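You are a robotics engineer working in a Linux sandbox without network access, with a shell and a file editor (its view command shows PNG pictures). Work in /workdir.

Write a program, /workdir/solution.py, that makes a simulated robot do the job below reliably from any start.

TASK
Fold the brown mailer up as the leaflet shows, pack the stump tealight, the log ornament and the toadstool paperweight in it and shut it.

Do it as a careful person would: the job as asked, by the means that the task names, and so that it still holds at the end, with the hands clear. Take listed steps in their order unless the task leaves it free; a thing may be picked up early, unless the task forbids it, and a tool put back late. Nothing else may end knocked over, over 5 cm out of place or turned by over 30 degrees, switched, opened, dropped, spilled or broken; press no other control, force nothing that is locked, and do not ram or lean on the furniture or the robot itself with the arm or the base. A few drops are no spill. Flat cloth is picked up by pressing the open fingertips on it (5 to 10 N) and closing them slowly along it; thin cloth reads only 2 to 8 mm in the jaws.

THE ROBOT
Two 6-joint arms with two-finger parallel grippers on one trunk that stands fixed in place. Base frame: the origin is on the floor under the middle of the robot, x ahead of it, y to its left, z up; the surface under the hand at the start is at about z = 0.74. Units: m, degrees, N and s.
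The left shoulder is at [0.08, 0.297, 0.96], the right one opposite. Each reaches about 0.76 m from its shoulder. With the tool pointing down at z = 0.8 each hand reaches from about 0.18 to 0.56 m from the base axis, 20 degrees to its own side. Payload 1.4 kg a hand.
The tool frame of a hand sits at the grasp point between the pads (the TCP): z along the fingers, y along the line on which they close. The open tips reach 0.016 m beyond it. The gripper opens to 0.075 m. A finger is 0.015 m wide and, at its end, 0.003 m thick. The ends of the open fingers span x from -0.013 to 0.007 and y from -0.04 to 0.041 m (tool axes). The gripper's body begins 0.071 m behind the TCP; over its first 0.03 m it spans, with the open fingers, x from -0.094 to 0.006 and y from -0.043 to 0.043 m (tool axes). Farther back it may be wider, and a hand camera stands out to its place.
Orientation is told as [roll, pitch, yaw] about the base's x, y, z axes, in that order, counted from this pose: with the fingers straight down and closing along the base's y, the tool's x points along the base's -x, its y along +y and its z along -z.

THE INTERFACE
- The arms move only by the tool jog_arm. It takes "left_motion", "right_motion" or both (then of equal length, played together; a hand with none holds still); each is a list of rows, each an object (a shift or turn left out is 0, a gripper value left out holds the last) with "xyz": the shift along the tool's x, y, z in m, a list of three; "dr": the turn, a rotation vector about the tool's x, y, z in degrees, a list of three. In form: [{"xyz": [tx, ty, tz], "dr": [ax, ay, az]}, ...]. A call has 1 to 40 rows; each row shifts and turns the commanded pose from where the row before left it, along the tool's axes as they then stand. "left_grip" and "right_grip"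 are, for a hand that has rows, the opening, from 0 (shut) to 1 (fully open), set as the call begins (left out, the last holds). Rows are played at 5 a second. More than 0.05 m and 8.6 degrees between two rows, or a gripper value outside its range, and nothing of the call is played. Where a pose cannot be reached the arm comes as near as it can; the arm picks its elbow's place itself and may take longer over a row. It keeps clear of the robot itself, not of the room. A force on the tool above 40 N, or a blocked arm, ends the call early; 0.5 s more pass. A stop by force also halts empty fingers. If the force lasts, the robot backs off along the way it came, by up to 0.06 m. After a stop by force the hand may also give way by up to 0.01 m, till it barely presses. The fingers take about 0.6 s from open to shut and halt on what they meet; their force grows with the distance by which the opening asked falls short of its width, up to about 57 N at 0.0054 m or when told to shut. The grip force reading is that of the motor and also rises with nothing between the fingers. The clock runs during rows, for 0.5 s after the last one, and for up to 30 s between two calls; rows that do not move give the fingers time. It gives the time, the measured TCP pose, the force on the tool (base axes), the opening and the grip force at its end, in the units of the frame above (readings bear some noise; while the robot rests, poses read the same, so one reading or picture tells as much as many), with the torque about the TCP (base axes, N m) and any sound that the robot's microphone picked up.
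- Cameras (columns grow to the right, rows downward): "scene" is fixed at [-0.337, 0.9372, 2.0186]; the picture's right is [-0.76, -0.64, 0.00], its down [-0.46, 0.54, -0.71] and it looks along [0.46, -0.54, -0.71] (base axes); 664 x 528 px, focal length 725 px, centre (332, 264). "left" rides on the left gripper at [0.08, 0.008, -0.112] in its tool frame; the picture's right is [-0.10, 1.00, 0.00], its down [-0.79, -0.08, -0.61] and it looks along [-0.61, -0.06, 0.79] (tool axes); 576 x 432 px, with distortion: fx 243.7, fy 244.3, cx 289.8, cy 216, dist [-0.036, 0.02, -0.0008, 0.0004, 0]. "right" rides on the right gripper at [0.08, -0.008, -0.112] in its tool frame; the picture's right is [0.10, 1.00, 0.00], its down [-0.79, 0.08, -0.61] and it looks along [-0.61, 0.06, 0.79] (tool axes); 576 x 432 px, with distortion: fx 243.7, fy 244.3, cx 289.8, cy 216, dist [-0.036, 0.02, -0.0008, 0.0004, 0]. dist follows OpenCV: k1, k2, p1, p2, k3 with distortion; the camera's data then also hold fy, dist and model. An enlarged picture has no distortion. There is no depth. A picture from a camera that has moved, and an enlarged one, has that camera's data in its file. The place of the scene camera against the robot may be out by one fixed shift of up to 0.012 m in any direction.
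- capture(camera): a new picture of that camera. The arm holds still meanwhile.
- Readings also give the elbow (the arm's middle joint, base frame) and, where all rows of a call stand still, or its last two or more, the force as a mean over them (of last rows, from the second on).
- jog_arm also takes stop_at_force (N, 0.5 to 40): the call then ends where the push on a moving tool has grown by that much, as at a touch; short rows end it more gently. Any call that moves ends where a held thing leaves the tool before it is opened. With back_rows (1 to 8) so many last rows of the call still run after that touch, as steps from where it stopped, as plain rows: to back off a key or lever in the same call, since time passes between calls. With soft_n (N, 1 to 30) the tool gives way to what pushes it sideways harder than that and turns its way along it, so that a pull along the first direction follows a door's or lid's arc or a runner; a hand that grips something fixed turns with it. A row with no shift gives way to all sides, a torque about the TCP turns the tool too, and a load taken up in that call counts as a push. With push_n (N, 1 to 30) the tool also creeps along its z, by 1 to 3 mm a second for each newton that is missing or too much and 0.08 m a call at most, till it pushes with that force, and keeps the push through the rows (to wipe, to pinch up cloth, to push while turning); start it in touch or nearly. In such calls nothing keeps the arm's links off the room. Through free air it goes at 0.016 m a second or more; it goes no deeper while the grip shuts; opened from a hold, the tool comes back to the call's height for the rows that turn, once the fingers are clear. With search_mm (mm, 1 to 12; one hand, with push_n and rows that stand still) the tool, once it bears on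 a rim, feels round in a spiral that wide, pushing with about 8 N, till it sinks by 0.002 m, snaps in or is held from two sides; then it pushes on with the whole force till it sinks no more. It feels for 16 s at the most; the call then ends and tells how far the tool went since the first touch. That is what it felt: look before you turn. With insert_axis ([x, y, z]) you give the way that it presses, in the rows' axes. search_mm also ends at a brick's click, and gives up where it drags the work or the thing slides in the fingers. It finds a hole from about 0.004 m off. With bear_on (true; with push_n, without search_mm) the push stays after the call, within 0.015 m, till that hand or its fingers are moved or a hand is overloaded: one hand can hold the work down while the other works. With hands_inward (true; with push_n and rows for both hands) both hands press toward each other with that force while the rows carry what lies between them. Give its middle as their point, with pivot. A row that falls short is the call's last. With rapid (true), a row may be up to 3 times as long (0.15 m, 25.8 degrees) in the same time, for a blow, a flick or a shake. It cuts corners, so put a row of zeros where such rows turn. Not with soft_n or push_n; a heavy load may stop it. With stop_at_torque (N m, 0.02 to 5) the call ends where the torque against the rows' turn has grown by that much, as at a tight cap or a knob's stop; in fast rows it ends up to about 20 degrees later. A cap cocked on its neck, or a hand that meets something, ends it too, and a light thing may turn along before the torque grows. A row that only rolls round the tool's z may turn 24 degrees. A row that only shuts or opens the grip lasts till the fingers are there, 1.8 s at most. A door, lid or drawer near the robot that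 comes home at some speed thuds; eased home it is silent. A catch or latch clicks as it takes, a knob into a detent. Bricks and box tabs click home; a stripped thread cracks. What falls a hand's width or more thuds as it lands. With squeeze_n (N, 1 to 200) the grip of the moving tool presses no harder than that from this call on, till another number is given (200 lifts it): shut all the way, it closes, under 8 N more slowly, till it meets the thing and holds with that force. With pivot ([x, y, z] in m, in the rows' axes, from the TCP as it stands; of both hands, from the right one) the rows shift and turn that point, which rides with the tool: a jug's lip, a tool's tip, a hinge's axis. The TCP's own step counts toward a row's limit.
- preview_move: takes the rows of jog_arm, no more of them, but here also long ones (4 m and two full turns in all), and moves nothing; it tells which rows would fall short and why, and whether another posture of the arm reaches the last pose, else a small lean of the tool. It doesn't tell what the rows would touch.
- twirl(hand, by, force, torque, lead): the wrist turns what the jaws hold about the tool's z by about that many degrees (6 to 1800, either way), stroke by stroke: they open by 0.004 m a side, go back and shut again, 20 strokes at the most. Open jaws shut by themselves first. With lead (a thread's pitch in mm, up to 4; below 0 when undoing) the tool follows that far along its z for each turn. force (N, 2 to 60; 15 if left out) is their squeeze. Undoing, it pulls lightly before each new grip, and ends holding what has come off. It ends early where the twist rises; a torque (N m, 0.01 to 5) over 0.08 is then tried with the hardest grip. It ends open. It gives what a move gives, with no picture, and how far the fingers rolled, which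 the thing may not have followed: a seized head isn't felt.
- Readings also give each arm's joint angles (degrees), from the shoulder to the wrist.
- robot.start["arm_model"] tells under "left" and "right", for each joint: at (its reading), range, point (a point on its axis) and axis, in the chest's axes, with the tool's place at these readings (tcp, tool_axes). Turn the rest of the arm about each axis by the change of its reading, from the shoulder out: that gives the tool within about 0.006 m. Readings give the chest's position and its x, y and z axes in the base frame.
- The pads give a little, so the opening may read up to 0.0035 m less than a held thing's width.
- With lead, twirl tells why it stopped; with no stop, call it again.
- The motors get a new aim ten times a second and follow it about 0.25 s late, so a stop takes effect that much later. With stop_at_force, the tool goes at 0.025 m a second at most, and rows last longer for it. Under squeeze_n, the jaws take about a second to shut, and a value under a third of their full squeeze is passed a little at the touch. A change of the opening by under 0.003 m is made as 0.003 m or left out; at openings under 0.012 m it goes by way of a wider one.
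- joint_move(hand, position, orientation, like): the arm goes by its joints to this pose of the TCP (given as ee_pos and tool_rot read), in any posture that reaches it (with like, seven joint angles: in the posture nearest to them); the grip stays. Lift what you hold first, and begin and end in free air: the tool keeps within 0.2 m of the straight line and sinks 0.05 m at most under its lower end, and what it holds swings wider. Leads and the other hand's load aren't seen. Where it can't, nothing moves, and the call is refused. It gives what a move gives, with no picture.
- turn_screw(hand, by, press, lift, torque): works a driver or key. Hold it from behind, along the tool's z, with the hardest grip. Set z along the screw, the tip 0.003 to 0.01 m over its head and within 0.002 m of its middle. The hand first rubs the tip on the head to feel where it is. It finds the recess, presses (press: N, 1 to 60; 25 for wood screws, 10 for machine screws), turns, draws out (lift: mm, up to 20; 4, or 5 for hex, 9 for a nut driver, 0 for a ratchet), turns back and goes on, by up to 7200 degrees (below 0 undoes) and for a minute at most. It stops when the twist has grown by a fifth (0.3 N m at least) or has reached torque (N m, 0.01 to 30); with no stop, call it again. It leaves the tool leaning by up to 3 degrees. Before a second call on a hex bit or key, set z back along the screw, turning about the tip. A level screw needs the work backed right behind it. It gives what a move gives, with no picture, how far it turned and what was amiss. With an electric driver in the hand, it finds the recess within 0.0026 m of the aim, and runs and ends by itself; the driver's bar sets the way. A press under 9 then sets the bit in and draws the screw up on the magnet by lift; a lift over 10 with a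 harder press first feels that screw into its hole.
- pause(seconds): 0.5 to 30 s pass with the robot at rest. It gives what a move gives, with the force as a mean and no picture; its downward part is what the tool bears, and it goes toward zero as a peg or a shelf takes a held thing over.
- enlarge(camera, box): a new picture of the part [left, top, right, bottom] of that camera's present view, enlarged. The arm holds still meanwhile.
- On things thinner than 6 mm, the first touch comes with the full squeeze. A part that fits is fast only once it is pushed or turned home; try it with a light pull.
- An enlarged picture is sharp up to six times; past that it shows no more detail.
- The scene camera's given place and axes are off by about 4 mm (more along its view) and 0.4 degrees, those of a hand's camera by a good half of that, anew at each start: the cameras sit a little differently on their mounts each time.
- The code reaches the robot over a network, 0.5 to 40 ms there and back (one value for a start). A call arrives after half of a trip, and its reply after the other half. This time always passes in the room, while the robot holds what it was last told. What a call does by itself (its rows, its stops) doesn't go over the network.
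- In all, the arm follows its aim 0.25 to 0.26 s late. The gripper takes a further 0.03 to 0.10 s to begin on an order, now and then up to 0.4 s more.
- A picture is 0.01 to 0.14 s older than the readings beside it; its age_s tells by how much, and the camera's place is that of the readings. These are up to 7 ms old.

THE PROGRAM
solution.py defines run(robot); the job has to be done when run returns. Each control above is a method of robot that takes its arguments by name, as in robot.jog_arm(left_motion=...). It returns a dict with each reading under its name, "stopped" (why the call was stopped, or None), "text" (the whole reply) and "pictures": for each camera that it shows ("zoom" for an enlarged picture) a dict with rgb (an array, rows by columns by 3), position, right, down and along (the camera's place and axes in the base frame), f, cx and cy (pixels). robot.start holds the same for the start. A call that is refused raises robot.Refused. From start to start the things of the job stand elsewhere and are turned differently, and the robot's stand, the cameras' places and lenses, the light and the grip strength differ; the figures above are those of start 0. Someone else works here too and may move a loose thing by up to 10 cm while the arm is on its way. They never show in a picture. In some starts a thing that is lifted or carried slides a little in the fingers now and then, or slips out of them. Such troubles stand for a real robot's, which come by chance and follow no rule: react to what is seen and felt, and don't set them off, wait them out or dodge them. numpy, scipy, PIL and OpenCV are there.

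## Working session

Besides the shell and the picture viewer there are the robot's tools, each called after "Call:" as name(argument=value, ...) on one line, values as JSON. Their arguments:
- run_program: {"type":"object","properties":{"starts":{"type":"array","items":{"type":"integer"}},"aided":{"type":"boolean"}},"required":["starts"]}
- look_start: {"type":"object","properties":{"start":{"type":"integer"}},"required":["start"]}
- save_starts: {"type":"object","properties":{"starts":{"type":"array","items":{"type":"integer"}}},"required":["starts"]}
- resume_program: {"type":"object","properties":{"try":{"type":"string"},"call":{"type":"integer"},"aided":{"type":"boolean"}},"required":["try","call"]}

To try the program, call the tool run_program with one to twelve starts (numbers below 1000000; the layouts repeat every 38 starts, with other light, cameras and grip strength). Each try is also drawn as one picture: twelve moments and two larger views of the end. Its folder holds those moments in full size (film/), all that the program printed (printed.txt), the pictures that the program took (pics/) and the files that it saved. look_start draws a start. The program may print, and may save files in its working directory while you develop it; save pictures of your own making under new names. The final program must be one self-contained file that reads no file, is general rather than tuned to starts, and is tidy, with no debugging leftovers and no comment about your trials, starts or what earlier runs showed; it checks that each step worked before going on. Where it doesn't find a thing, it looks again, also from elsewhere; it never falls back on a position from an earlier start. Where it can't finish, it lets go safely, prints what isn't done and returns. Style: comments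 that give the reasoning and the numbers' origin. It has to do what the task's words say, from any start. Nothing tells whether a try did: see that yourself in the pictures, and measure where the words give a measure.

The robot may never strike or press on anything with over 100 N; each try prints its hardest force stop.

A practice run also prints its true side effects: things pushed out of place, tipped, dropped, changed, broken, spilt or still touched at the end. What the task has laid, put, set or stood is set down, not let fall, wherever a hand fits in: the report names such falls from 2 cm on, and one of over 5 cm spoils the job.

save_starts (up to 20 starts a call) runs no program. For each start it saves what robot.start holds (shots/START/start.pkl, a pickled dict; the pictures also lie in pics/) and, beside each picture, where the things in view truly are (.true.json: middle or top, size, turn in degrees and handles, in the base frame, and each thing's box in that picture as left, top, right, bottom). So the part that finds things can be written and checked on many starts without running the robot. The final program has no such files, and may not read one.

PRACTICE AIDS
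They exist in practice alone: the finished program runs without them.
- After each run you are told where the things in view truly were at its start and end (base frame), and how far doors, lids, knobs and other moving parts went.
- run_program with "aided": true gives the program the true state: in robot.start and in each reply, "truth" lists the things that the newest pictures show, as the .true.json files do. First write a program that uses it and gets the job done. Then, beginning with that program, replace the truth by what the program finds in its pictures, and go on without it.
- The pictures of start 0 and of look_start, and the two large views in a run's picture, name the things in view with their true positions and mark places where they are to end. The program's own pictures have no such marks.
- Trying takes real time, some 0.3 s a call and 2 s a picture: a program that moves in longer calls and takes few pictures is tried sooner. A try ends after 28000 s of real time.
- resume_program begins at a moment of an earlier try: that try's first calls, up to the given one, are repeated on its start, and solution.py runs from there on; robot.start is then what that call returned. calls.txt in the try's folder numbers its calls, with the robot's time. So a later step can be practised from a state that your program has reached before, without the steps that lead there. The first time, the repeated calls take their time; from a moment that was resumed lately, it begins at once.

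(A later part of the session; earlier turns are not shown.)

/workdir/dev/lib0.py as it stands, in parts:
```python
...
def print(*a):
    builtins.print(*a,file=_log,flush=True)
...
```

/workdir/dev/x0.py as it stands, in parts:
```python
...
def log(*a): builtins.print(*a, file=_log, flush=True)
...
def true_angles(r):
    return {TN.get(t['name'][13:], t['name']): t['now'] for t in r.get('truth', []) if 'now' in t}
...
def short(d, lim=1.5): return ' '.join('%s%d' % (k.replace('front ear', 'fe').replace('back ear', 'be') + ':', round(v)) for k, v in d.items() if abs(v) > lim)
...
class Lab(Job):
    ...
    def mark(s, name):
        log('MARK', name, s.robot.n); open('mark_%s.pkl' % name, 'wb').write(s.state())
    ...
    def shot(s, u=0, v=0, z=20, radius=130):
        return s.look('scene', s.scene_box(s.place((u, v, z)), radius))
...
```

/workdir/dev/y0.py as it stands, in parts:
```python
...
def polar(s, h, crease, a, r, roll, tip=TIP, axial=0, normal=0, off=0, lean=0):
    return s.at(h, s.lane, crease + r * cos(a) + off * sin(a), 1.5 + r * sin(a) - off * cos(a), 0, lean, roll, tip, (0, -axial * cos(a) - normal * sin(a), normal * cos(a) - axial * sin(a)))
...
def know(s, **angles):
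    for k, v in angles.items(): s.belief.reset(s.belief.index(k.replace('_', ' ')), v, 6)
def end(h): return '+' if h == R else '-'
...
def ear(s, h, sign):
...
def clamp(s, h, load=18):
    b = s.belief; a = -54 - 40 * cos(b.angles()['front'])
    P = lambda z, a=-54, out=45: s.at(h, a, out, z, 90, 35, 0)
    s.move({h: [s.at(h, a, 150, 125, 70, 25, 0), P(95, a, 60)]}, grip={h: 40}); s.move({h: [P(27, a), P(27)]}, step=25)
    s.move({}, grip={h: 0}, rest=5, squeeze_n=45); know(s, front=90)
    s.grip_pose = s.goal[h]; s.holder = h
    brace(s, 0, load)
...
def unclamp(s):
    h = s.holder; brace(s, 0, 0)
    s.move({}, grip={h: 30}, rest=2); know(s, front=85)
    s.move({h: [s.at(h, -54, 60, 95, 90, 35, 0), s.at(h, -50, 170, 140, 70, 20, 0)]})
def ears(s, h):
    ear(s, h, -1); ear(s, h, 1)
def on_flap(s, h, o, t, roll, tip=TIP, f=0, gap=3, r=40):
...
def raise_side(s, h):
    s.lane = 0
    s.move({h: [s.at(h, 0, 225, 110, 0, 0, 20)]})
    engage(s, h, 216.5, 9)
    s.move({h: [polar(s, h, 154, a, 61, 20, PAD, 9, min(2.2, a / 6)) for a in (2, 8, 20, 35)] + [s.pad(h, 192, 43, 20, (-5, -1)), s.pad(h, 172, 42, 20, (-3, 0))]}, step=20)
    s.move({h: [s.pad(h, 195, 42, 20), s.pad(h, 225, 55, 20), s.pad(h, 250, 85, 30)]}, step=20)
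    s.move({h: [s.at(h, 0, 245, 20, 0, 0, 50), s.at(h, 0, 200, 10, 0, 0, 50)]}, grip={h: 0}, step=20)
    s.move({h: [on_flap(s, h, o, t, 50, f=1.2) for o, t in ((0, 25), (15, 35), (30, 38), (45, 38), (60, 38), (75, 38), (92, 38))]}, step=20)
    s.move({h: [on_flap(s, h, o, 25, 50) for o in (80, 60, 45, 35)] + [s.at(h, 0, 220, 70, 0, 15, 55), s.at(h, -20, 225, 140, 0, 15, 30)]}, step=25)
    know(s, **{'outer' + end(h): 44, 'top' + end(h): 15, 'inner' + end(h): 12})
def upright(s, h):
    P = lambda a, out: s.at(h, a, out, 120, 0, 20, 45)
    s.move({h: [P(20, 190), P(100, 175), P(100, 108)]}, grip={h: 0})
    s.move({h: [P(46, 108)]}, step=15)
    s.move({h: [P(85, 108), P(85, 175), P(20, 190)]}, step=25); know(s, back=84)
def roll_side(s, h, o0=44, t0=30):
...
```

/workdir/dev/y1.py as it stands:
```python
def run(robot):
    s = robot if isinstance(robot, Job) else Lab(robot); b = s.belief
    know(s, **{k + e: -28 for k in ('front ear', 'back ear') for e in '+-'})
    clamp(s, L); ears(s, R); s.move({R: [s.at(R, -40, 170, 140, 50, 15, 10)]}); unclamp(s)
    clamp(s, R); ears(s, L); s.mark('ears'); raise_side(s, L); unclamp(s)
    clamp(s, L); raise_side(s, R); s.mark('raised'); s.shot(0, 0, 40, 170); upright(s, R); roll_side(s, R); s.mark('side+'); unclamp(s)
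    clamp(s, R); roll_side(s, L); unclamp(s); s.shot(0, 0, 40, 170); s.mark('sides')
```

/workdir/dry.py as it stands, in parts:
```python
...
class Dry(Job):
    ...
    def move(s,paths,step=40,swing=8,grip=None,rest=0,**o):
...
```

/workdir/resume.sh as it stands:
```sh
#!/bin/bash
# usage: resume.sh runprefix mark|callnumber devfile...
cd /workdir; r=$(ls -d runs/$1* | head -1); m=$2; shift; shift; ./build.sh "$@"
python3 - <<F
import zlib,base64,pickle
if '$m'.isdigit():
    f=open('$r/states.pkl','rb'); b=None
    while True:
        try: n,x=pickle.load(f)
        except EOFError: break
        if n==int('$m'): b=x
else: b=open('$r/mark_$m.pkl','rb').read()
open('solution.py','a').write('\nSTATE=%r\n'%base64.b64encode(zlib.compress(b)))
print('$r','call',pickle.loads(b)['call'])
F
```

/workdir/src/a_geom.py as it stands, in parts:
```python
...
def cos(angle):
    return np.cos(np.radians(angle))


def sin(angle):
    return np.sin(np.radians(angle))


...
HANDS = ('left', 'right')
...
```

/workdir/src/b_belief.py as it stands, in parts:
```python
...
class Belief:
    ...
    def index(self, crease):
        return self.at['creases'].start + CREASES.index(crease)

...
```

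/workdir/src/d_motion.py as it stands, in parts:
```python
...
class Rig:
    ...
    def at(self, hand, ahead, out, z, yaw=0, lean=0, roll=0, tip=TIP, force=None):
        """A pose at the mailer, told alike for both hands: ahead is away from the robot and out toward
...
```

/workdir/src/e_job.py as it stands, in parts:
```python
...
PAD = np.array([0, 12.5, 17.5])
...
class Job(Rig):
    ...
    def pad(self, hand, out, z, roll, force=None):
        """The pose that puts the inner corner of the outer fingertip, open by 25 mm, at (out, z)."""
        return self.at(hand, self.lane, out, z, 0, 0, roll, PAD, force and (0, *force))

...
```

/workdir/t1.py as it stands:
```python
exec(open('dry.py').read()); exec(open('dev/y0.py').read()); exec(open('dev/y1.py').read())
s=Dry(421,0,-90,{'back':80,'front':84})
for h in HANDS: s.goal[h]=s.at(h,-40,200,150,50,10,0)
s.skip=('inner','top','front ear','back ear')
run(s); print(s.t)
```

Call:
resume_program(try="031_start22", call=107, aided=true)

```text
start 22: the program ran to its end; ended at 370 s after 98 calls; force stops 0; side effects: none; picture: runs/041_start22/film.png
truly, at the start (base frame, m): brown mailer middle [0.407, 0.004, 0.741], turned -101.0 degrees; stump tealight middle [0.324, 0.222, 0.75], turned 47.0 degrees; brown mailer inside top [0.411, 0.003, 0.743], turned -101.0 degrees; log ornament middle [0.447, 0.277, 0.75], turned -112.0 degrees; toadstool paperweight middle [0.598, -0.297, 0.75], turned -25.0 degrees; brown mailer left front ear middle [0.348, 0.131, 0.741], turned to -0.0 degrees (shut 90.0, open 0.0); brown mailer right front ear middle [0.304, -0.092, 0.741], turned to -0.0 degrees (shut 90.0, open 0.0); brown mailer front wall middle [0.325, 0.02, 0.741], turned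 to 0.0 degrees (shut 90.0, open 0.0); brown mailer left outer wall middle [0.43, 0.125, 0.741], turned to -0.0 degrees (shut 90.0, open 0.0); brown mailer left wall top middle [0.437, 0.157, 0.741], turned to 0.0 degrees (shut 90.0, open 0.0); brown mailer left inner wall middle [0.443, 0.189, 0.741], turned to 0.0 degrees (shut 90.0, open 0.0); brown mailer right outer wall middle [0.383, -0.117, 0.741], turned to -0.0 degrees (shut 90.0, open 0.0); brown mailer right wall top middle [0.377, -0.149, 0.741], turned to 0.0 degrees (shut 90.0, open 0.0); brown mailer right inner wall middle [0.371, -0.181, 0.741], turned to 0.0 degrees (shut 90.0, open 0.0); brown mailer left back ear middle [0.509, 0.1, 0.741], turned to 0.0 degrees (shut 90.0, open 0.0); brown mailer right back ear middle [0.466, -0.123, 0.741], turned to 0.0 degrees (shut 90.0, open 0.0)
truly, at the end (base frame, m): brown mailer middle [0.415, -0.003, 0.741], turned -91.0 degrees; stump tealight middle [0.33, 0.395, 0.75], turned 48.0 degrees; brown mailer inside top [0.419, -0.003, 0.743], turned -91.0 degrees; log ornament middle [0.447, 0.277, 0.75], turned -112.0 degrees; toadstool paperweight middle [0.598, -0.297, 0.75], turned -25.0 degrees; brown mailer right inner wall middle [0.413, -0.187, 0.757], turned to 7.2 degrees (shut 90.0, open 0.0); brown mailer right front ear middle [0.38, -0.094, 0.772], turned to 85.3 degrees (shut 90.0, open 0.0); brown mailer left inner wall middle [0.417, 0.186, 0.744], turned to 2.7 degrees (shut 90.0, open 0.0); brown mailer left front ear middle [0.383, 0.09, 0.772], turned to 85.3 degrees (shut 90.0, open 0.0); brown mailer right wall top middle [0.413, -0.158, 0.743], turned to 19.2 degrees (shut 90.0, open 0.0); brown mailer left wall top middle [0.417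, 0.153, 0.742], turned to 1.1 degrees (shut 90.0, open 0.0); brown mailer right outer wall middle [0.413, -0.126, 0.742], turned to 0.3 degrees (shut 90.0, open 0.0); brown mailer left outer wall middle [0.416, 0.12, 0.742], turned to 0.3 degrees (shut 90.0, open 0.0); brown mailer right back ear middle [0.458, -0.095, 0.777], turned to 85.3 degrees (shut 90.0, open 0.0); brown mailer left back ear middle [0.46, 0.092, 0.777], turned to 78.0 degrees (shut 90.0, open 0.0); brown mailer right lid wing middle [0.514, -0.107, 0.843], turned to -0.8 degrees (shut 90.0, open 0.0)
truly, parts that move: brown mailer left front ear turns from 90 (shut) to 0 (open) degrees: -0 at the start, -29 to 161 on the way, 85.3 at the end; brown mailer right front ear turns from 90 (shut) to 0 (open) degrees: -0 at the start, -29 to 162.5 on the way, 85.3 at the end; brown mailer front wall turns from 90 (shut) to 0 (open) degrees: 0 at the start, 0 to 91.5 on the way, 84.1 at the end; brown mailer left outer wall turns from 90 (shut) to 0 (open) degrees: -0 at the start, -0 to 0.4 on the way, 0.3 at the end; brown mailer left wall top turns from 90 (shut) to 0 (open) degrees: 0 at the start, 0 to 16.6 on the way, 1.1 at the end; brown mailer left inner wall turns from 90 (shut) to 0 (open) degrees: 0 at the start, 0 to 18.5 on the way, 2.7 at the end; brown mailer right outer wall turns from 90 (shut) to 0 (open) degrees: -0 at the start, -0.1 to 0.5 on the way, 0.3 at the end; brown mailer right wall top turns from 90 (shut) to 0 (open) degrees: 0 at the start, -0.3 to 19.4 on the way, 19.2 at the end
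```

```bash
cd /workdir && W=200 ./L 041 . | grep -E "ear:|raise_side|roll_side|#|MARG|upright|unclamp" | sed 's/w[0-9]* |/|/' | awk 'NR>0' | cut -c1-190 | awk '/ear:/{n++; if(n%4!=0 && n%4!=3) next} {print}'
```

```text
181s ear:114 R (-53,51,16)>(-34,55,19) F(-4,-3,0) | fe+:162 front:90 fe-:-29 be+:-26 back:78 be-:-27 (412,-4,-91,0)
185s ear:115 R (-15,141,78)>(-13,141,79) F(2,1,0) | front:90 fe-:-29 fe+:85 be+:-26 back:78 (412,-4,-91,0)
192s ear:118 R (52,52,31)>(51,53,28) F(0,0,-2) | be+:169 front:90 fe-:-29 back:75 fe+:85 (412,-4,-91,0)
196s ear:119 R (15,141,80)>(17,140,81) F(-2,0,0) | front:90 fe-:-29 be+:86 fe+:67 back:75 (412,-4,-91,0)
201s unclamp:122 | front:84 fe-:-29 back:75 be-:-27 fe+:67 (413,-5,-91,0)
203s unclamp:123 L (-50,170,140)>(-51,169,138) F(0,0,2) | fe-:-29 fe+:67 be+:86 (413,-5,-91,0)
219s ear:130 L (-53,51,16)>(-32,59,19) F(-5,-4,0) | fe-:161 fe+:67 front:90 be+:86 be-:-24 back:75 (414,-4,-91,0)
222s ear:131 L (-15,141,78)>(-13,142,78) F(-2,0,1) | fe+:67 front:90 fe-:85 be+:86 be-:-24 (414,-4,-91,0)
230s ear:134 L (52,52,31)>(51,55,31) F(2,-2,-2) | be-:154 fe+:67 front:90 back:64 fe-:85 be+:86 (414,-4,-91,0)
233s ear:135 L (15,141,80)>(16,142,78) F(-2,-1,1) | fe+:67 front:90 be-:78 fe-:67 be+:86 (414,-4,-91,0)
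235s raise_side:136 L (0,225,110)>(0,225,110) F(3,-1,0) | fe+:67 front:90 be+:86 back:64 fe-:67 (414,-4,-91,0)
241s raise_side:140 L (0,147,50)>(1,191,40) F(1,-10,-3) | inner-:18 fe+:67 front:90 top-:17 fe-:67 be+:86 be-:78 back:64 (414,-4,-91,0)
243s raise_side:141 L (0,239,91)>(-1,240,87) F(0,-1,1) | fe+:67 front:90 be+:86 inner-:4 top-:2 back:64 fe-:67 (414,-4,-91,0)
245s raise_side:142 L (0,200,10)>(0,202,9) F(-3,0,2) | inner-:2 fe+:67 front:90 be+:86 fe-:67 be-:78 back:64 (414,-4,-91,0)
248s raise_side:143 L (-3,64,97)>(-5,65,97) F(1,-1,-1) | fe+:67 front:90 fe-:67 be-:78 be+:86 back:64 (414,-4,-91,0)
252s raise_side:144 L (-20,225,140)>(-18,227,137) F(2,0,1) | fe+:67 front:90 be+:86 back:64 inner-:2 fe-:67 (414,-4,-91,0)
254s unclamp:146 | fe+:67 front:84 be+:86 back:64 inner-:2 fe-:67 (415,-4,-91,0)
256s unclamp:147 R (-50,170,140)>(-47,170,139) F(-3,1,0) | fe+:67 inner-:2 be+:86 fe-:67 (415,-4,-91,0)
268s raise_side:152 R (0,225,110)>(3,226,111) F(2,0,0) | fe-:67 front:90 be-:78 back:66 inner-:2 fe+:67 (411,-4,-90,0)
274s raise_side:156 R (0,147,50)>(3,182,48) F(-4,-8,-5) | inner+:26 fe-:67 front:90 top+:19 fe+:67 be-:78 be+:86 back:66 (411,-4,-90,0)
276s raise_side:157 R (0,239,91)>(1,238,90) F(1,0,0) | fe-:67 front:90 be-:78 inner+:8 back:66 top+:4 inner-:2 fe+:67 (411,-4,-90,0)
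278s raise_side:158 R (0,200,10)>(2,204,9) F(0,-4,1) | inner+:12 fe-:67 front:90 top+:8 be-:78 fe+:67 back:66 be+:86 (411,-4,-90,0)
281s raise_side:159 R (-3,64,97)>(-2,65,98) F(2,-1,-1) | fe-:67 front:90 fe+:67 be+:86 be-:78 top+:19 back:66 (411,-4,-90,0)
284s raise_side:160 R (-20,225,140)>(-16,226,139) F(-3,-2,1) | fe-:67 front:90 be-:78 back:66 inner+:7 inner-:3 fe+:67 top+:19 (411,-4,-90,0)
286s upright:162 R (100,108,120)>(104,107,124) F(0,-1,0) | fe-:67 front:90 be-:78 be+:86 back:64 inner-:3 (411,-4,-90,0)
288s upright:163 R (46,108,120)>(49,108,119) F(-2,0,0) | fe-:67 front:90 be+:86 be-:78 fe+:67 back:64 inner+:7 (411,-4,-90,0)
290s upright:164 R (20,190,120)>(23,189,119) F(-2,0,1) | fe-:67 front:90 be-:78 inner+:7 back:64 top+:19 be+:86 inner-:3 (411,-4,-90,0)
292s roll_side:165 R (0,194,54)>(2,196,58) F(3,1,-1) | fe-:67 inner+:7 front:90 top+:19 be-:78 fe+:67 be+:86 back:64 (411,-4,-90,0)
297s roll_side:166 R (-9,109,20)>(-6,108,24) F(2,-2,0) | fe+:67 fe-:67 front:90 top+:19 be+:86 inner+:7 be-:78 back:65 (415,2,-88,0)
298s roll_side:167 R (-6,98,10)>(-3,98,14) F(1,-2,-1) | fe+:67 fe-:67 front:90 top+:19 be+:86 inner+:7 be-:78 back:65 (415,2,-88,0)
302s roll_side:168 | fe+:86 fe-:67 front:91 be+:85 top+:19 inner+:7 be-:78 back:65 (415,2,-88,0)
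305s roll_side:170 R (-46,163,-16)>(-3,100,11) F(0,6,-11) | fe+:81 fe-:67 front:91 be+:85 top+:19 inner+:7 be-:78 back:65 (415,2,-88,0)
306s roll_side:171 R (-70,183,-30)>(-6,105,9) F(2,7,-17) | fe+:78 fe-:67 front:92 top+:19 be+:85 inner+:7 be-:78 back:65 (415,2,-88,0)
308s roll_side:172 R (0,95,18)>(-1,90,13) F(1,-1,1) | fe+:86 fe-:67 front:91 be+:85 top+:19 inner+:7 be-:78 back:65 (415,2,-88,0)
310s roll_side:174 | fe+:85 fe-:67 front:91 be+:85 top+:19 inner+:7 be-:78 back:65 (415,1,-88,0)
311s roll_side:175 R (-4,91,85)>(0,90,87) F(-1,2,0) | fe-:67 front:91 fe+:85 be+:85 be-:78 top+:19 inner+:7 (415,1,-88,0)
314s roll_side:176 | fe-:67 front:91 fe+:85 be+:85 be-:78 top+:19 inner+:7 (415,1,-88,0)
315s roll_side:177 R (-4,89,64)>(-1,90,69) F(1,-2,-1) | fe-:67 fe+:85 front:91 be+:85 top+:19 be-:78 inner+:7 (415,1,-88,0)
317s roll_side:178 R (-71,127,6)>(-67,126,11) F(0,-1,-1) | fe-:67 front:91 fe+:85 top+:19 inner+:7 be-:78 be+:85 back:65 (415,1,-88,0)
320s roll_side:179 R (-40,190,140)>(-38,190,140) F(1,1,0) | fe-:67 front:91 be-:78 back:65 inner-:3 fe+:85 inner+:7 top+:19 (415,1,-88,0)
323s unclamp:181 | fe-:67 front:84 be-:78 back:65 inner+:7 fe+:85 inner-:3 top+:19 (413,-2,-89,0)
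325s unclamp:182 L (-50,170,140)>(-49,170,137) F(1,0,1) | fe-:67 inner+:7 inner-:3 fe+:85 top+:19 be-:78 be+:85 (413,-2,-89,0)
336s roll_side:187 L (0,194,54)>(2,196,55) F(2,-1,-2) | fe+:85 front:90 inner-:3 be+:85 fe-:67 top+:19 be-:78 back:66 (415,-3,-91,0)
342s roll_side:188 L (-9,109,20)>(-8,108,22) F(2,-2,-1) | fe-:73 fe+:85 front:90 be-:78 inner-:3 be+:85 top+:19 back:66 (415,-3,-91,0)
343s roll_side:189 L (-6,97,10)>(-4,98,12) F(0,-1,0) | fe-:73 fe+:85 front:90 be-:78 inner-:3 be+:85 top+:19 back:66 (415,-3,-91,0)
347s roll_side:190 | fe-:89 fe+:85 front:90 be-:78 inner-:3 be+:85 top+:19 back:66 (415,-3,-91,0)
350s roll_side:192 L (-47,163,-16)>(-3,105,10) F(-3,5,-9) | fe-:84 fe+:85 front:90 be-:78 inner-:3 be+:85 top+:19 back:66 (415,-3,-91,0)
352s roll_side:193 L (-70,182,-30)>(-5,110,9) F(2,5,-17) | fe-:81 fe+:85 front:91 be-:78 inner-:3 be+:85 top+:19 back:66 (415,-3,-91,0)
353s roll_side:194 L (0,95,18)>(-4,96,10) F(0,-1,3) | fe-:87 fe+:85 front:90 be-:78 inner-:3 be+:85 top+:19 back:66 (415,-3,-91,0)
355s roll_side:196 | fe-:85 fe+:85 front:90 be-:78 inner-:3 be+:85 top+:19 back:66 (415,-3,-91,0)
356s roll_side:197 L (-4,91,85)>(2,91,85) F(-2,1,0) | fe+:85 front:90 fe-:85 be-:78 be+:85 top+:19 back:66 (415,-3,-91,0)
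359s roll_side:198 | fe+:85 front:90 fe-:85 be-:78 be+:85 top+:19 back:66 (415,-3,-91,0)
360s roll_side:199 L (-4,89,64)>(-1,91,66) F(1,-1,0) | fe+:85 fe-:85 front:90 be-:78 be+:85 top+:19 inner-:3 (415,-3,-91,0)
362s roll_side:200 L (-72,126,5)>(-66,129,3) F(-1,1,0) | fe+:85 fe-:76 front:90 inner-:3 be+:85 top+:19 be-:78 back:66 (415,-3,-91,0)
365s roll_side:201 L (-40,190,140)>(-39,190,140) F(-2,-1,0) | fe+:85 front:90 be+:85 top+:19 back:66 inner+:7 fe-:85 inner-:3 (415,-3,-91,0)
368s unclamp:203 | fe+:85 front:84 be+:85 top+:19 back:66 inner+:7 fe-:85 inner-:3 (415,-3,-91,0)
370s unclamp:204 R (-50,170,140)>(-48,169,140) F(-2,1,0) | inner+:7 fe+:85 inner-:3 fe-:85 top+:19 be+:85 be-:78 (415,-3,-91,0)
```

```bash
cd /workdir
python3 - <<'E'
t=open('/workdir/dev/y0.py').read()
t=t.replace("""[polar(s, h, 154, a, 61, 20, PAD, 9, min(2.2, a / 6)) for a in (2, 8, 20, 35)] + [s.pad(h, 192, 43, 20, (-5, -1)), s.pad(h, 172, 42, 20, (-3, 0))]}, step=20)
    s.move({h: [s.pad(h, 195, 42, 20), s.pad(h, 225, 55, 20), s.pad(h, 250, 85, 30)]}, step=20)""",
"""[s.pad(h, 154 + 61 * cos(a), 1.5 + 60 * sin(a), 20, (-f, 0)) for a, f in ((2, 9), (8, 9), (20, 9), (35, 8), (48, 6), (60, 5), (70, 4))]}, step=20)
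    s.move({h: [s.pad(h, 195, 50, 20), s.pad(h, 225, 55, 20), s.pad(h, 250, 85, 30)]}, step=20)
    if not need(s, 18, 'top' + end(h), 'inner' + end(h)): raise Failed""")
t=t.replace("ear(s, h, -1); ear(s, h, 1)","ear(s, h, 1); ear(s, h, -1)")
t=t.replace("""P = lambda a, out: s.at(h, a, out, 120, 0, 20, 45)
    s.move({h: [P(20, 190), P(100, 175), P(100, 108)]}, grip={h: 0})
    s.move({h: [P(46, 108)]}, step=15)
    s.move({h: [P(85, 108), P(85, 175), P(20, 190)]}, step=25); know(s, back=84)""",
"""P = lambda a, out, z=108: s.at(h, a, out, z, 0, 20, 45)
    s.move({h: [P(20, 190, 135), P(130, 175, 115), P(130, 105)]}, grip={h: 0})
    s.move({h: [P(46, 105)]}, step=15)
    s.move({h: [P(85, 105), P(85, 175, 125), P(20, 190, 135)]}, step=25); know(s, back=84)""")
t=t.replace("""    know(s, **{'outer' + end(h): 44,""","""    if not need(s, 30, 'outer' + end(h)): raise Failed
    know(s, **{'outer' + end(h): 44,""")
t+='''def need(s, least, *names):
    if not isinstance(s, Lab): return True
    s.shot(0, 0, 40, 190); t = true_angles(s.robot.last); log('   need', least, {k: t.get(k) for k in names}, short(t))
    return sum(t.get(k, least / len(names)) for k in names) >= least
'''
open('/workdir/dev/y0.py','w').write(t)
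open('/workdir/dev/y1.py','w').write('''def run(robot):
  s = robot if isinstance(robot, Job) else Lab(robot); b = s.belief
  try:
    raise_side(s, L); unclamp(s)
    clamp(s, L); raise_side(s, R); s.mark('raised'); upright(s, R); roll_side(s, R); s.mark('side+')
    if not need(s, 80, 'outer+'): raise Failed
    unclamp(s); clamp(s, R); roll_side(s, L); unclamp(s); s.shot(0, 0, 40, 170); s.mark('sides')
  except Failed: log('FAILED')
''')
open('/workdir/t1.py','w').write('''exec(open('dry.py').read()); exec(open('dev/y0.py').read()); exec(open('dev/y1.py').read())
s=Dry(421,0,-90,{'back':70,'front':84})
for h in HANDS: s.goal[h]=s.at(h,-40,200,150,50,10,0)
s.skip=('inner','top','front ear','back ear'); clamp(s,R)
run(s); print(s.t)
''')
E
python3 t1.py; ./resume.sh 041_start22 ears y0 y1
```

```text
roll_side:129 arms 41 (6 root+/root+)
roll_side:129 arms 41 (6 root-/root-)
125.60000000000025
runs/041_start22 call 135
```

Call:
resume_program(try="041_start22", call=135, aided=true)

```text
start 22: the program ran to its end; ended at 370 s after 74 calls; force stops 0; side effects: none; picture: runs/042_start22/film.png
truly, at the start (base frame, m): brown mailer middle [0.407, 0.004, 0.741], turned -101.0 degrees; stump tealight middle [0.324, 0.222, 0.75], turned 47.0 degrees; brown mailer inside top [0.411, 0.003, 0.743], turned -101.0 degrees; log ornament middle [0.447, 0.277, 0.75], turned -112.0 degrees; toadstool paperweight middle [0.598, -0.297, 0.75], turned -25.0 degrees; brown mailer left front ear middle [0.348, 0.131, 0.741], turned to -0.0 degrees (shut 90.0, open 0.0); brown mailer right front ear middle [0.304, -0.092, 0.741], turned to -0.0 degrees (shut 90.0, open 0.0); brown mailer front wall middle [0.325, 0.02, 0.741], turned to 0.0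 degrees (shut 90.0, open 0.0); brown mailer left outer wall middle [0.43, 0.125, 0.741], turned to -0.0 degrees (shut 90.0, open 0.0); brown mailer left wall top middle [0.437, 0.157, 0.741], turned to 0.0 degrees (shut 90.0, open 0.0); brown mailer left inner wall middle [0.443, 0.189, 0.741], turned to 0.0 degrees (shut 90.0, open 0.0); brown mailer right outer wall middle [0.383, -0.117, 0.741], turned to -0.0 degrees (shut 90.0, open 0.0); brown mailer right wall top middle [0.377, -0.149, 0.741], turned to 0.0 degrees (shut 90.0, open 0.0); brown mailer right inner wall middle [0.371, -0.181, 0.741], turned to 0.0 degrees (shut 90.0, open 0.0); brown mailer left back ear middle [0.509, 0.1, 0.741], turned to 0.0 degrees (shut 90.0, open 0.0); brown mailer right back ear middle [0.466, -0.123, 0.741], turned to 0.0 degrees (shut 90.0, open 0.0)
truly, at the end (base frame, m): brown mailer middle [0.414, -0.003, 0.741], turned -91.0 degrees; stump tealight middle [0.33, 0.395, 0.75], turned 48.0 degrees; brown mailer inside top [0.418, -0.003, 0.743], turned -91.0 degrees; log ornament middle [0.447, 0.277, 0.75], turned -112.0 degrees; toadstool paperweight middle [0.598, -0.297, 0.75], turned -25.0 degrees; brown mailer left inner wall middle [0.417, 0.169, 0.769], turned to 54.4 degrees (shut 90.0, open 0.0); brown mailer right inner wall middle [0.412, -0.183, 0.763], turned to 27.5 degrees (shut 90.0, open 0.0); brown mailer right front ear middle [0.38, -0.094, 0.772], turned to 85.3 degrees (shut 90.0, open 0.0); brown mailer right lid wing middle [0.484, -0.107, 0.852], turned to 1.3 degrees (shut 90.0, open 0.0); brown mailer left lid wing middle [0.487, 0.1, 0.852], turned to 0.1 degrees (shut 90.0, open 0.0); brown mailer left front ear middle [0.382, 0.091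, 0.772], turned to 82.6 degrees (shut 90.0, open 0.0); brown mailer left wall top middle [0.416, 0.153, 0.742], turned to 10.7 degrees (shut 90.0, open 0.0); brown mailer right wall top middle [0.412, -0.158, 0.743], turned to 15.2 degrees (shut 90.0, open 0.0); brown mailer right outer wall middle [0.413, -0.126, 0.742], turned to 0.3 degrees (shut 90.0, open 0.0); brown mailer right back ear middle [0.448, -0.095, 0.773], turned to 85.4 degrees (shut 90.0, open 0.0); brown mailer left outer wall middle [0.416, 0.12, 0.742], turned to 0.0 degrees (shut 90.0, open 0.0)
truly, parts that move: brown mailer left front ear turns from 90 (shut) to 0 (open) degrees: -0 at the start, -29 to 161 on the way, 82.6 at the end; brown mailer right front ear turns from 90 (shut) to 0 (open) degrees: -0 at the start, -29 to 162.5 on the way, 85.3 at the end; brown mailer front wall turns from 90 (shut) to 0 (open) degrees: 0 at the start, 0 to 90.9 on the way, 84.1 at the end; brown mailer left outer wall turns from 90 (shut) to 0 (open) degrees: -0 at the start, -0 to 0.4 on the way, 0 at the end; brown mailer left wall top turns from 90 (shut) to 0 (open) degrees: 0 at the start, 0 to 23.2 on the way, 10.7 at the end; brown mailer left inner wall turns from 90 (shut) to 0 (open) degrees: 0 at the start, 0 to 54.4 on the way, 54.4 at the end; brown mailer right outer wall turns from 90 (shut) to 0 (open) degrees: -0 at the start, -0 to 0.5 on the way, 0.3 at the end; brown mailer right wall top turns from 90 (shut) to 0 (open) degrees: 0 at the start, -0.3 to 37.4 on the way, 15.2 at the end
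```

```bash
cd /workdir && W=200 ./L 042 . | grep -vE "clamp|brace|engage" | sed 's/w[0-9]* |/|/' | cut -c1-180
```

```text
== /workdir/runs/042_start22
241s raise_side:140 L (0,146,67)>(0,163,64) F(4,-3,-2) | inner-:50 fe+:67 front:90 top-:23 fe-:67 be-:78 be+:86 (414,-4,-91,0)
243s raise_side:141 L (0,239,91)>(-1,240,86) F(3,1,0) | fe+:67 front:90 inner-:20 be+:86 top-:6 back:64 fe-:67 (414,-4,-91,0)
   need 18 {'top-': 6.0, 'inner-': 20.3} fe+:67 front:90 inner-:20 be+:86 top-:6 back:64 fe-:67
245s raise_side:143 L (0,200,10)>(-1,203,7) F(-4,0,1) | inner-:20 fe+:67 front:90 top-:6 be+:86 fe-:67 be-:78 back:64 (414,-4,-91,0)
249s raise_side:144 L (-3,64,97)>(-5,64,97) F(1,-1,0) | fe+:67 front:90 fe-:67 be-:78 be+:86 top-:6 back:64 (414,-4,-91,0)
252s raise_side:145 L (-20,225,140)>(-19,226,137) F(-1,0,0) | fe+:67 front:90 be+:86 back:64 inner-:22 fe-:67 top-:6 (414,-4,-91,0)
   need 30 {'outer-': None} fe+:67 front:90 be+:86 back:64 inner-:22 fe-:67 top-:6
268s raise_side:154 R (0,225,110)>(4,226,112) F(-3,1,0) | fe-:67 front:90 be-:78 top-:6 back:65 inner-:22 fe+:67 (412,-4,-90,0)
275s raise_side:158 R (0,146,67)>(0,162,64) F(-1,-3,-2) | inner+:34 fe-:67 front:90 top+:37 fe+:67 be+:86 be-:78 top-:6 (413,-4,-90,0)
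277s raise_side:159 R (0,239,91)>(1,239,89) F(0,1,1) | fe-:67 front:90 inner+:11 be-:78 top-:6 back:65 top+:13 inner-:22 fe+:67 (413,-4,-90,0)
   need 18 {'top+': 13.0, 'inner+': 11.2} fe-:67 front:90 inner+:11 be-:78 top-:6 back:65 top+:13 inner-:22 fe+:67
279s raise_side:161 R (0,200,10)>(2,201,10) F(-3,-1,1) | inner+:11 fe-:67 front:90 top+:13 be-:78 fe+:67 top-:6 be+:86 back:65 (413,-4,-90,0)
282s raise_side:162 R (-3,64,97)>(-2,64,97) F(2,-2,-1) | fe-:67 front:90 fe+:67 be+:86 be-:78 top-:6 top+:14 back:65 (413,-4,-90,0)
285s raise_side:163 R (-20,225,140)>(-17,226,139) F(0,-1,2) | fe-:67 front:90 be-:78 top-:6 back:65 inner-:22 inner+:11 fe+:67 top+:14 (413,-4,-90,0)
   need 30 {'outer+': None} fe-:67 front:90 be-:78 top-:6 back:65 inner-:22 inner+:11 fe+:67 top+:14
MARK raised 164
287s upright:165 R (130,105,108)>(133,103,113) F(-4,0,1) | fe-:67 front:90 be-:78 be+:86 top-:6 back:66 inner-:22 (413,-4,-90,0)
289s upright:166 R (46,105,108)>(55,106,110) F(-3,-1,0) | wing+:12 fe-:67 front:91 be-:78 be+:86 lid:3 back:93 top-:6 fe+:67 (413,-4,-90,1)
291s upright:167 R (20,190,135)>(23,189,135) F(-3,0,0) | fe-:67 front:90 be-:78 top-:6 back:84 inner+:11 inner-:22 top+:14 (413,-4,-90,0)
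292s roll_side:168 R (0,194,54)>(2,195,57) F(1,0,-1) | fe-:67 inner+:11 front:90 top+:14 be-:78 fe+:67 top-:6 back:84 be+:86 (413,-4,-90,0)
298s roll_side:169 R (-9,109,20)>(-7,108,24) F(1,-1,-2) | fe+:67 fe-:67 front:90 be+:86 top+:15 inner+:28 be-:78 top-:6 (416,1,-88,0)
299s roll_side:170 R (-6,98,10)>(-2,99,14) F(-3,1,1) | fe+:67 fe-:67 front:90 be+:86 top+:15 inner+:28 be-:78 top-:6 (416,1,-88,0)
303s roll_side:171 | fe+:87 fe-:67 be+:86 front:90 top+:15 inner+:28 be-:78 top-:6 back:84 (415,1,-88,0)
306s roll_side:173 R (-46,163,-16)>(-5,100,10) F(2,4,-11) | fe+:83 fe-:67 front:90 be+:86 top+:15 inner+:28 be-:78 top-:6 (415,0,-88,0)
307s roll_side:174 R (-70,183,-30)>(-8,103,8) F(1,6,-18) | fe+:81 fe-:67 front:91 be+:86 top+:15 inner+:28 be-:78 top-:6 (415,0,-88,0)
309s roll_side:175 R (0,95,18)>(-4,91,12) F(3,-2,3) | fe+:86 fe-:67 be+:86 front:91 top+:15 inner+:28 be-:78 top-:6 back:84 (415,0,-88,0)
311s roll_side:177 | fe+:85 fe-:67 be+:86 front:90 top+:15 inner+:28 be-:78 top-:6 (415,0,-88,0)
312s roll_side:178 R (-4,91,85)>(-1,90,88) F(-1,2,0) | fe-:67 front:90 fe+:85 be+:86 be-:78 top+:15 inner+:28 top-:6 (415,0,-88,0)
315s roll_side:179 | fe-:67 front:90 fe+:85 be+:86 be-:78 top+:15 inner+:28 top-:6 (415,0,-88,0)
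316s roll_side:180 R (-4,89,64)>(-2,90,68) F(0,0,0) | fe-:67 fe+:85 front:90 be+:86 be-:78 top+:15 inner+:28 top-:6 (415,0,-88,0)
318s roll_side:181 R (-71,127,6)>(-68,127,10) F(2,-2,-1) | fe-:67 front:90 fe+:85 top+:15 be-:78 inner+:28 top-:6 be+:86 back:84 (415,0,-88,0)
321s roll_side:182 R (-40,190,140)>(-38,190,142) F(0,0,0) | fe-:67 front:90 be-:78 top-:6 back:84 inner-:22 inner+:28 fe+:85 (415,0,-88,0)
MARK side+ 182
   need 80 {'outer+': None} fe-:67 front:90 be-:78 top-:6 back:84 inner-:22 inner+:28 fe+:85
337s roll_side:191 L (0,194,54)>(2,197,55) F(1,-2,-3) | fe+:85 inner-:22 front:90 top-:6 be+:85 fe-:67 top+:15 be-:78 back:81 (414,-3,-90,0)
342s roll_side:192 L (-9,109,20)>(-7,108,23) F(-1,1,0) | fe-:74 fe+:85 be-:78 front:90 top-:11 inner-:54 be+:85 top+:15 (414,-3,-90,0)
343s roll_side:193 L (-6,97,10)>(-4,98,11) F(-1,0,0) | fe-:74 fe+:85 be-:78 front:90 top-:11 inner-:54 be+:85 top+:15 back:81 (414,-3,-90,0)
348s roll_side:194 | fe-:89 fe+:85 be-:78 front:90 top-:11 inner-:54 be+:85 back:81 top+:15 (414,-3,-90,0)
350s roll_side:196 L (-47,163,-16)>(-4,105,10) F(0,3,-10) | fe-:84 fe+:85 be-:78 front:90 top-:11 inner-:54 be+:85 top+:15 back:81 (414,-3,-91,0)
352s roll_side:197 L (-70,182,-30)>(-6,110,9) F(-1,5,-17) | fe-:81 fe+:85 be-:78 front:90 top-:11 inner-:54 be+:85 top+:15 back:81 (414,-3,-91,0)
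353s roll_side:198 L (0,95,18)>(-4,96,10) F(1,-3,2) | fe-:88 fe+:85 be-:78 front:90 top-:11 inner-:54 be+:85 back:81 top+:15 (415,-3,-91,0)
355s roll_side:200 | fe-:85 fe+:85 be-:78 front:90 top-:11 inner-:54 be+:85 back:81 top+:15 (415,-3,-91,0)
356s roll_side:201 L (-4,91,85)>(1,91,85) F(0,0,2) | fe+:85 front:90 fe-:85 be-:78 be+:85 inner-:54 top-:11 top+:15 (415,-3,-91,0)
359s roll_side:202 | fe+:85 front:90 fe-:85 be-:78 be+:85 inner-:54 top-:11 top+:15 (415,-3,-91,0)
360s roll_side:203 L (-4,89,64)>(0,91,66) F(-1,2,-1) | fe+:85 fe-:85 front:90 be-:78 be+:85 inner-:54 top-:11 top+:15 (415,-3,-91,0)
362s roll_side:204 L (-72,126,5)>(-1,105,46) F(-6,-1,-10) | fe-:81 fe+:85 be-:78 front:90 inner-:54 top-:11 be+:85 top+:15 (415,-3,-91,0)
365s roll_side:205 L (-40,190,140)>(-38,191,139) F(-1,0,0) | fe+:85 front:90 be+:85 top+:15 back:81 inner-:54 inner+:28 fe-:83 (415,-3,-91,0)
MARK sides 209
```

```bash
cd /workdir
python3 - <<'E'
t=open('/workdir/dev/y0.py').read()
t=t[:t.index("def need(")]+'''def need(s, least, *names):
    if not isinstance(s, Lab): return True
    s.shot(120 * (1 if names[0][-1] == '+' else -1), 0, 30, 60); t = true_angles(s.robot.last); log('   need', least, {k: t.get(k) for k in names}, short(t))
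    return sum(t.get(k, least / len(names)) for k in names) >= least
def inside(s, h, load=22, push=0):
    P = lambda z, f=None: s.at(h, -8, 40, z, 0, 30, 12, force=f)
    s.move({h: [s.at(h, -20, 130, 125, 0, 30, 12), P(100), P(18)]}, grip={h: 0}); s.move({h: [P(4), P(6, (0, -push, -load))]}, step=12, swing=3)
def outside(s, h):
    s.move({h: [s.at(h, -8, 40, 10, 0, 30, 12)]}, step=20)
    s.move({h: [s.at(h, -12, 42, 100, 0, 30, 12), s.at(h, -25, 170, 135, 0, 25, 15)]})
'''
open('/workdir/dev/y0.py','w').write(t)
open('/workdir/dev/y1.py','w').write('''def run(robot):
  s = robot if isinstance(robot, Job) else Lab(robot); b = s.belief
  know(s, **{k + e: -28 for k in ('front ear', 'back ear') for e in '+-'})
  try:
    inside(s, L); ears(s, R); s.move({R: [s.at(R, -25, 170, 135, 0, 25, 15)]}); outside(s, L); know(s, back=74, front=78)
    inside(s, R); ears(s, L); s.mark('ears'); raise_side(s, L); outside(s, R)
    inside(s, L); raise_side(s, R); outside(s, L); s.mark('raised'); know(s, front=72)
    clamp(s, L); upright(s, R); roll_side(s, R); s.mark('side+')
    if not need(s, 80, 'outer+'): raise Failed
    unclamp(s); clamp(s, R); roll_side(s, L); unclamp(s); s.shot(0, 0, 40, 170); s.mark('sides')
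  except Failed: log('FAILED')
''')
t=open('/workdir/t1.py').read().replace("; clamp(s,R)","").replace("'back':70","'back':80")
open('/workdir/t1.py','w').write(t)
E
python3 t1.py; ./resume.sh 031_start22 p2 y0 y1
```

```text
inside:147 card 6 (l0 plate/front)
ear:82 x 180 (r0 cam)
ear:84 card 3 (r4 root-/front)
ear:82 x 179 (l0 cam)
ear:84 card 6 (l4 root+/front)
roll_side:129 arms 41 (6 root+/root+)
roll_side:129 arms 41 (6 root-/root-)
181.5999999999997
runs/031_start22 call 107
```

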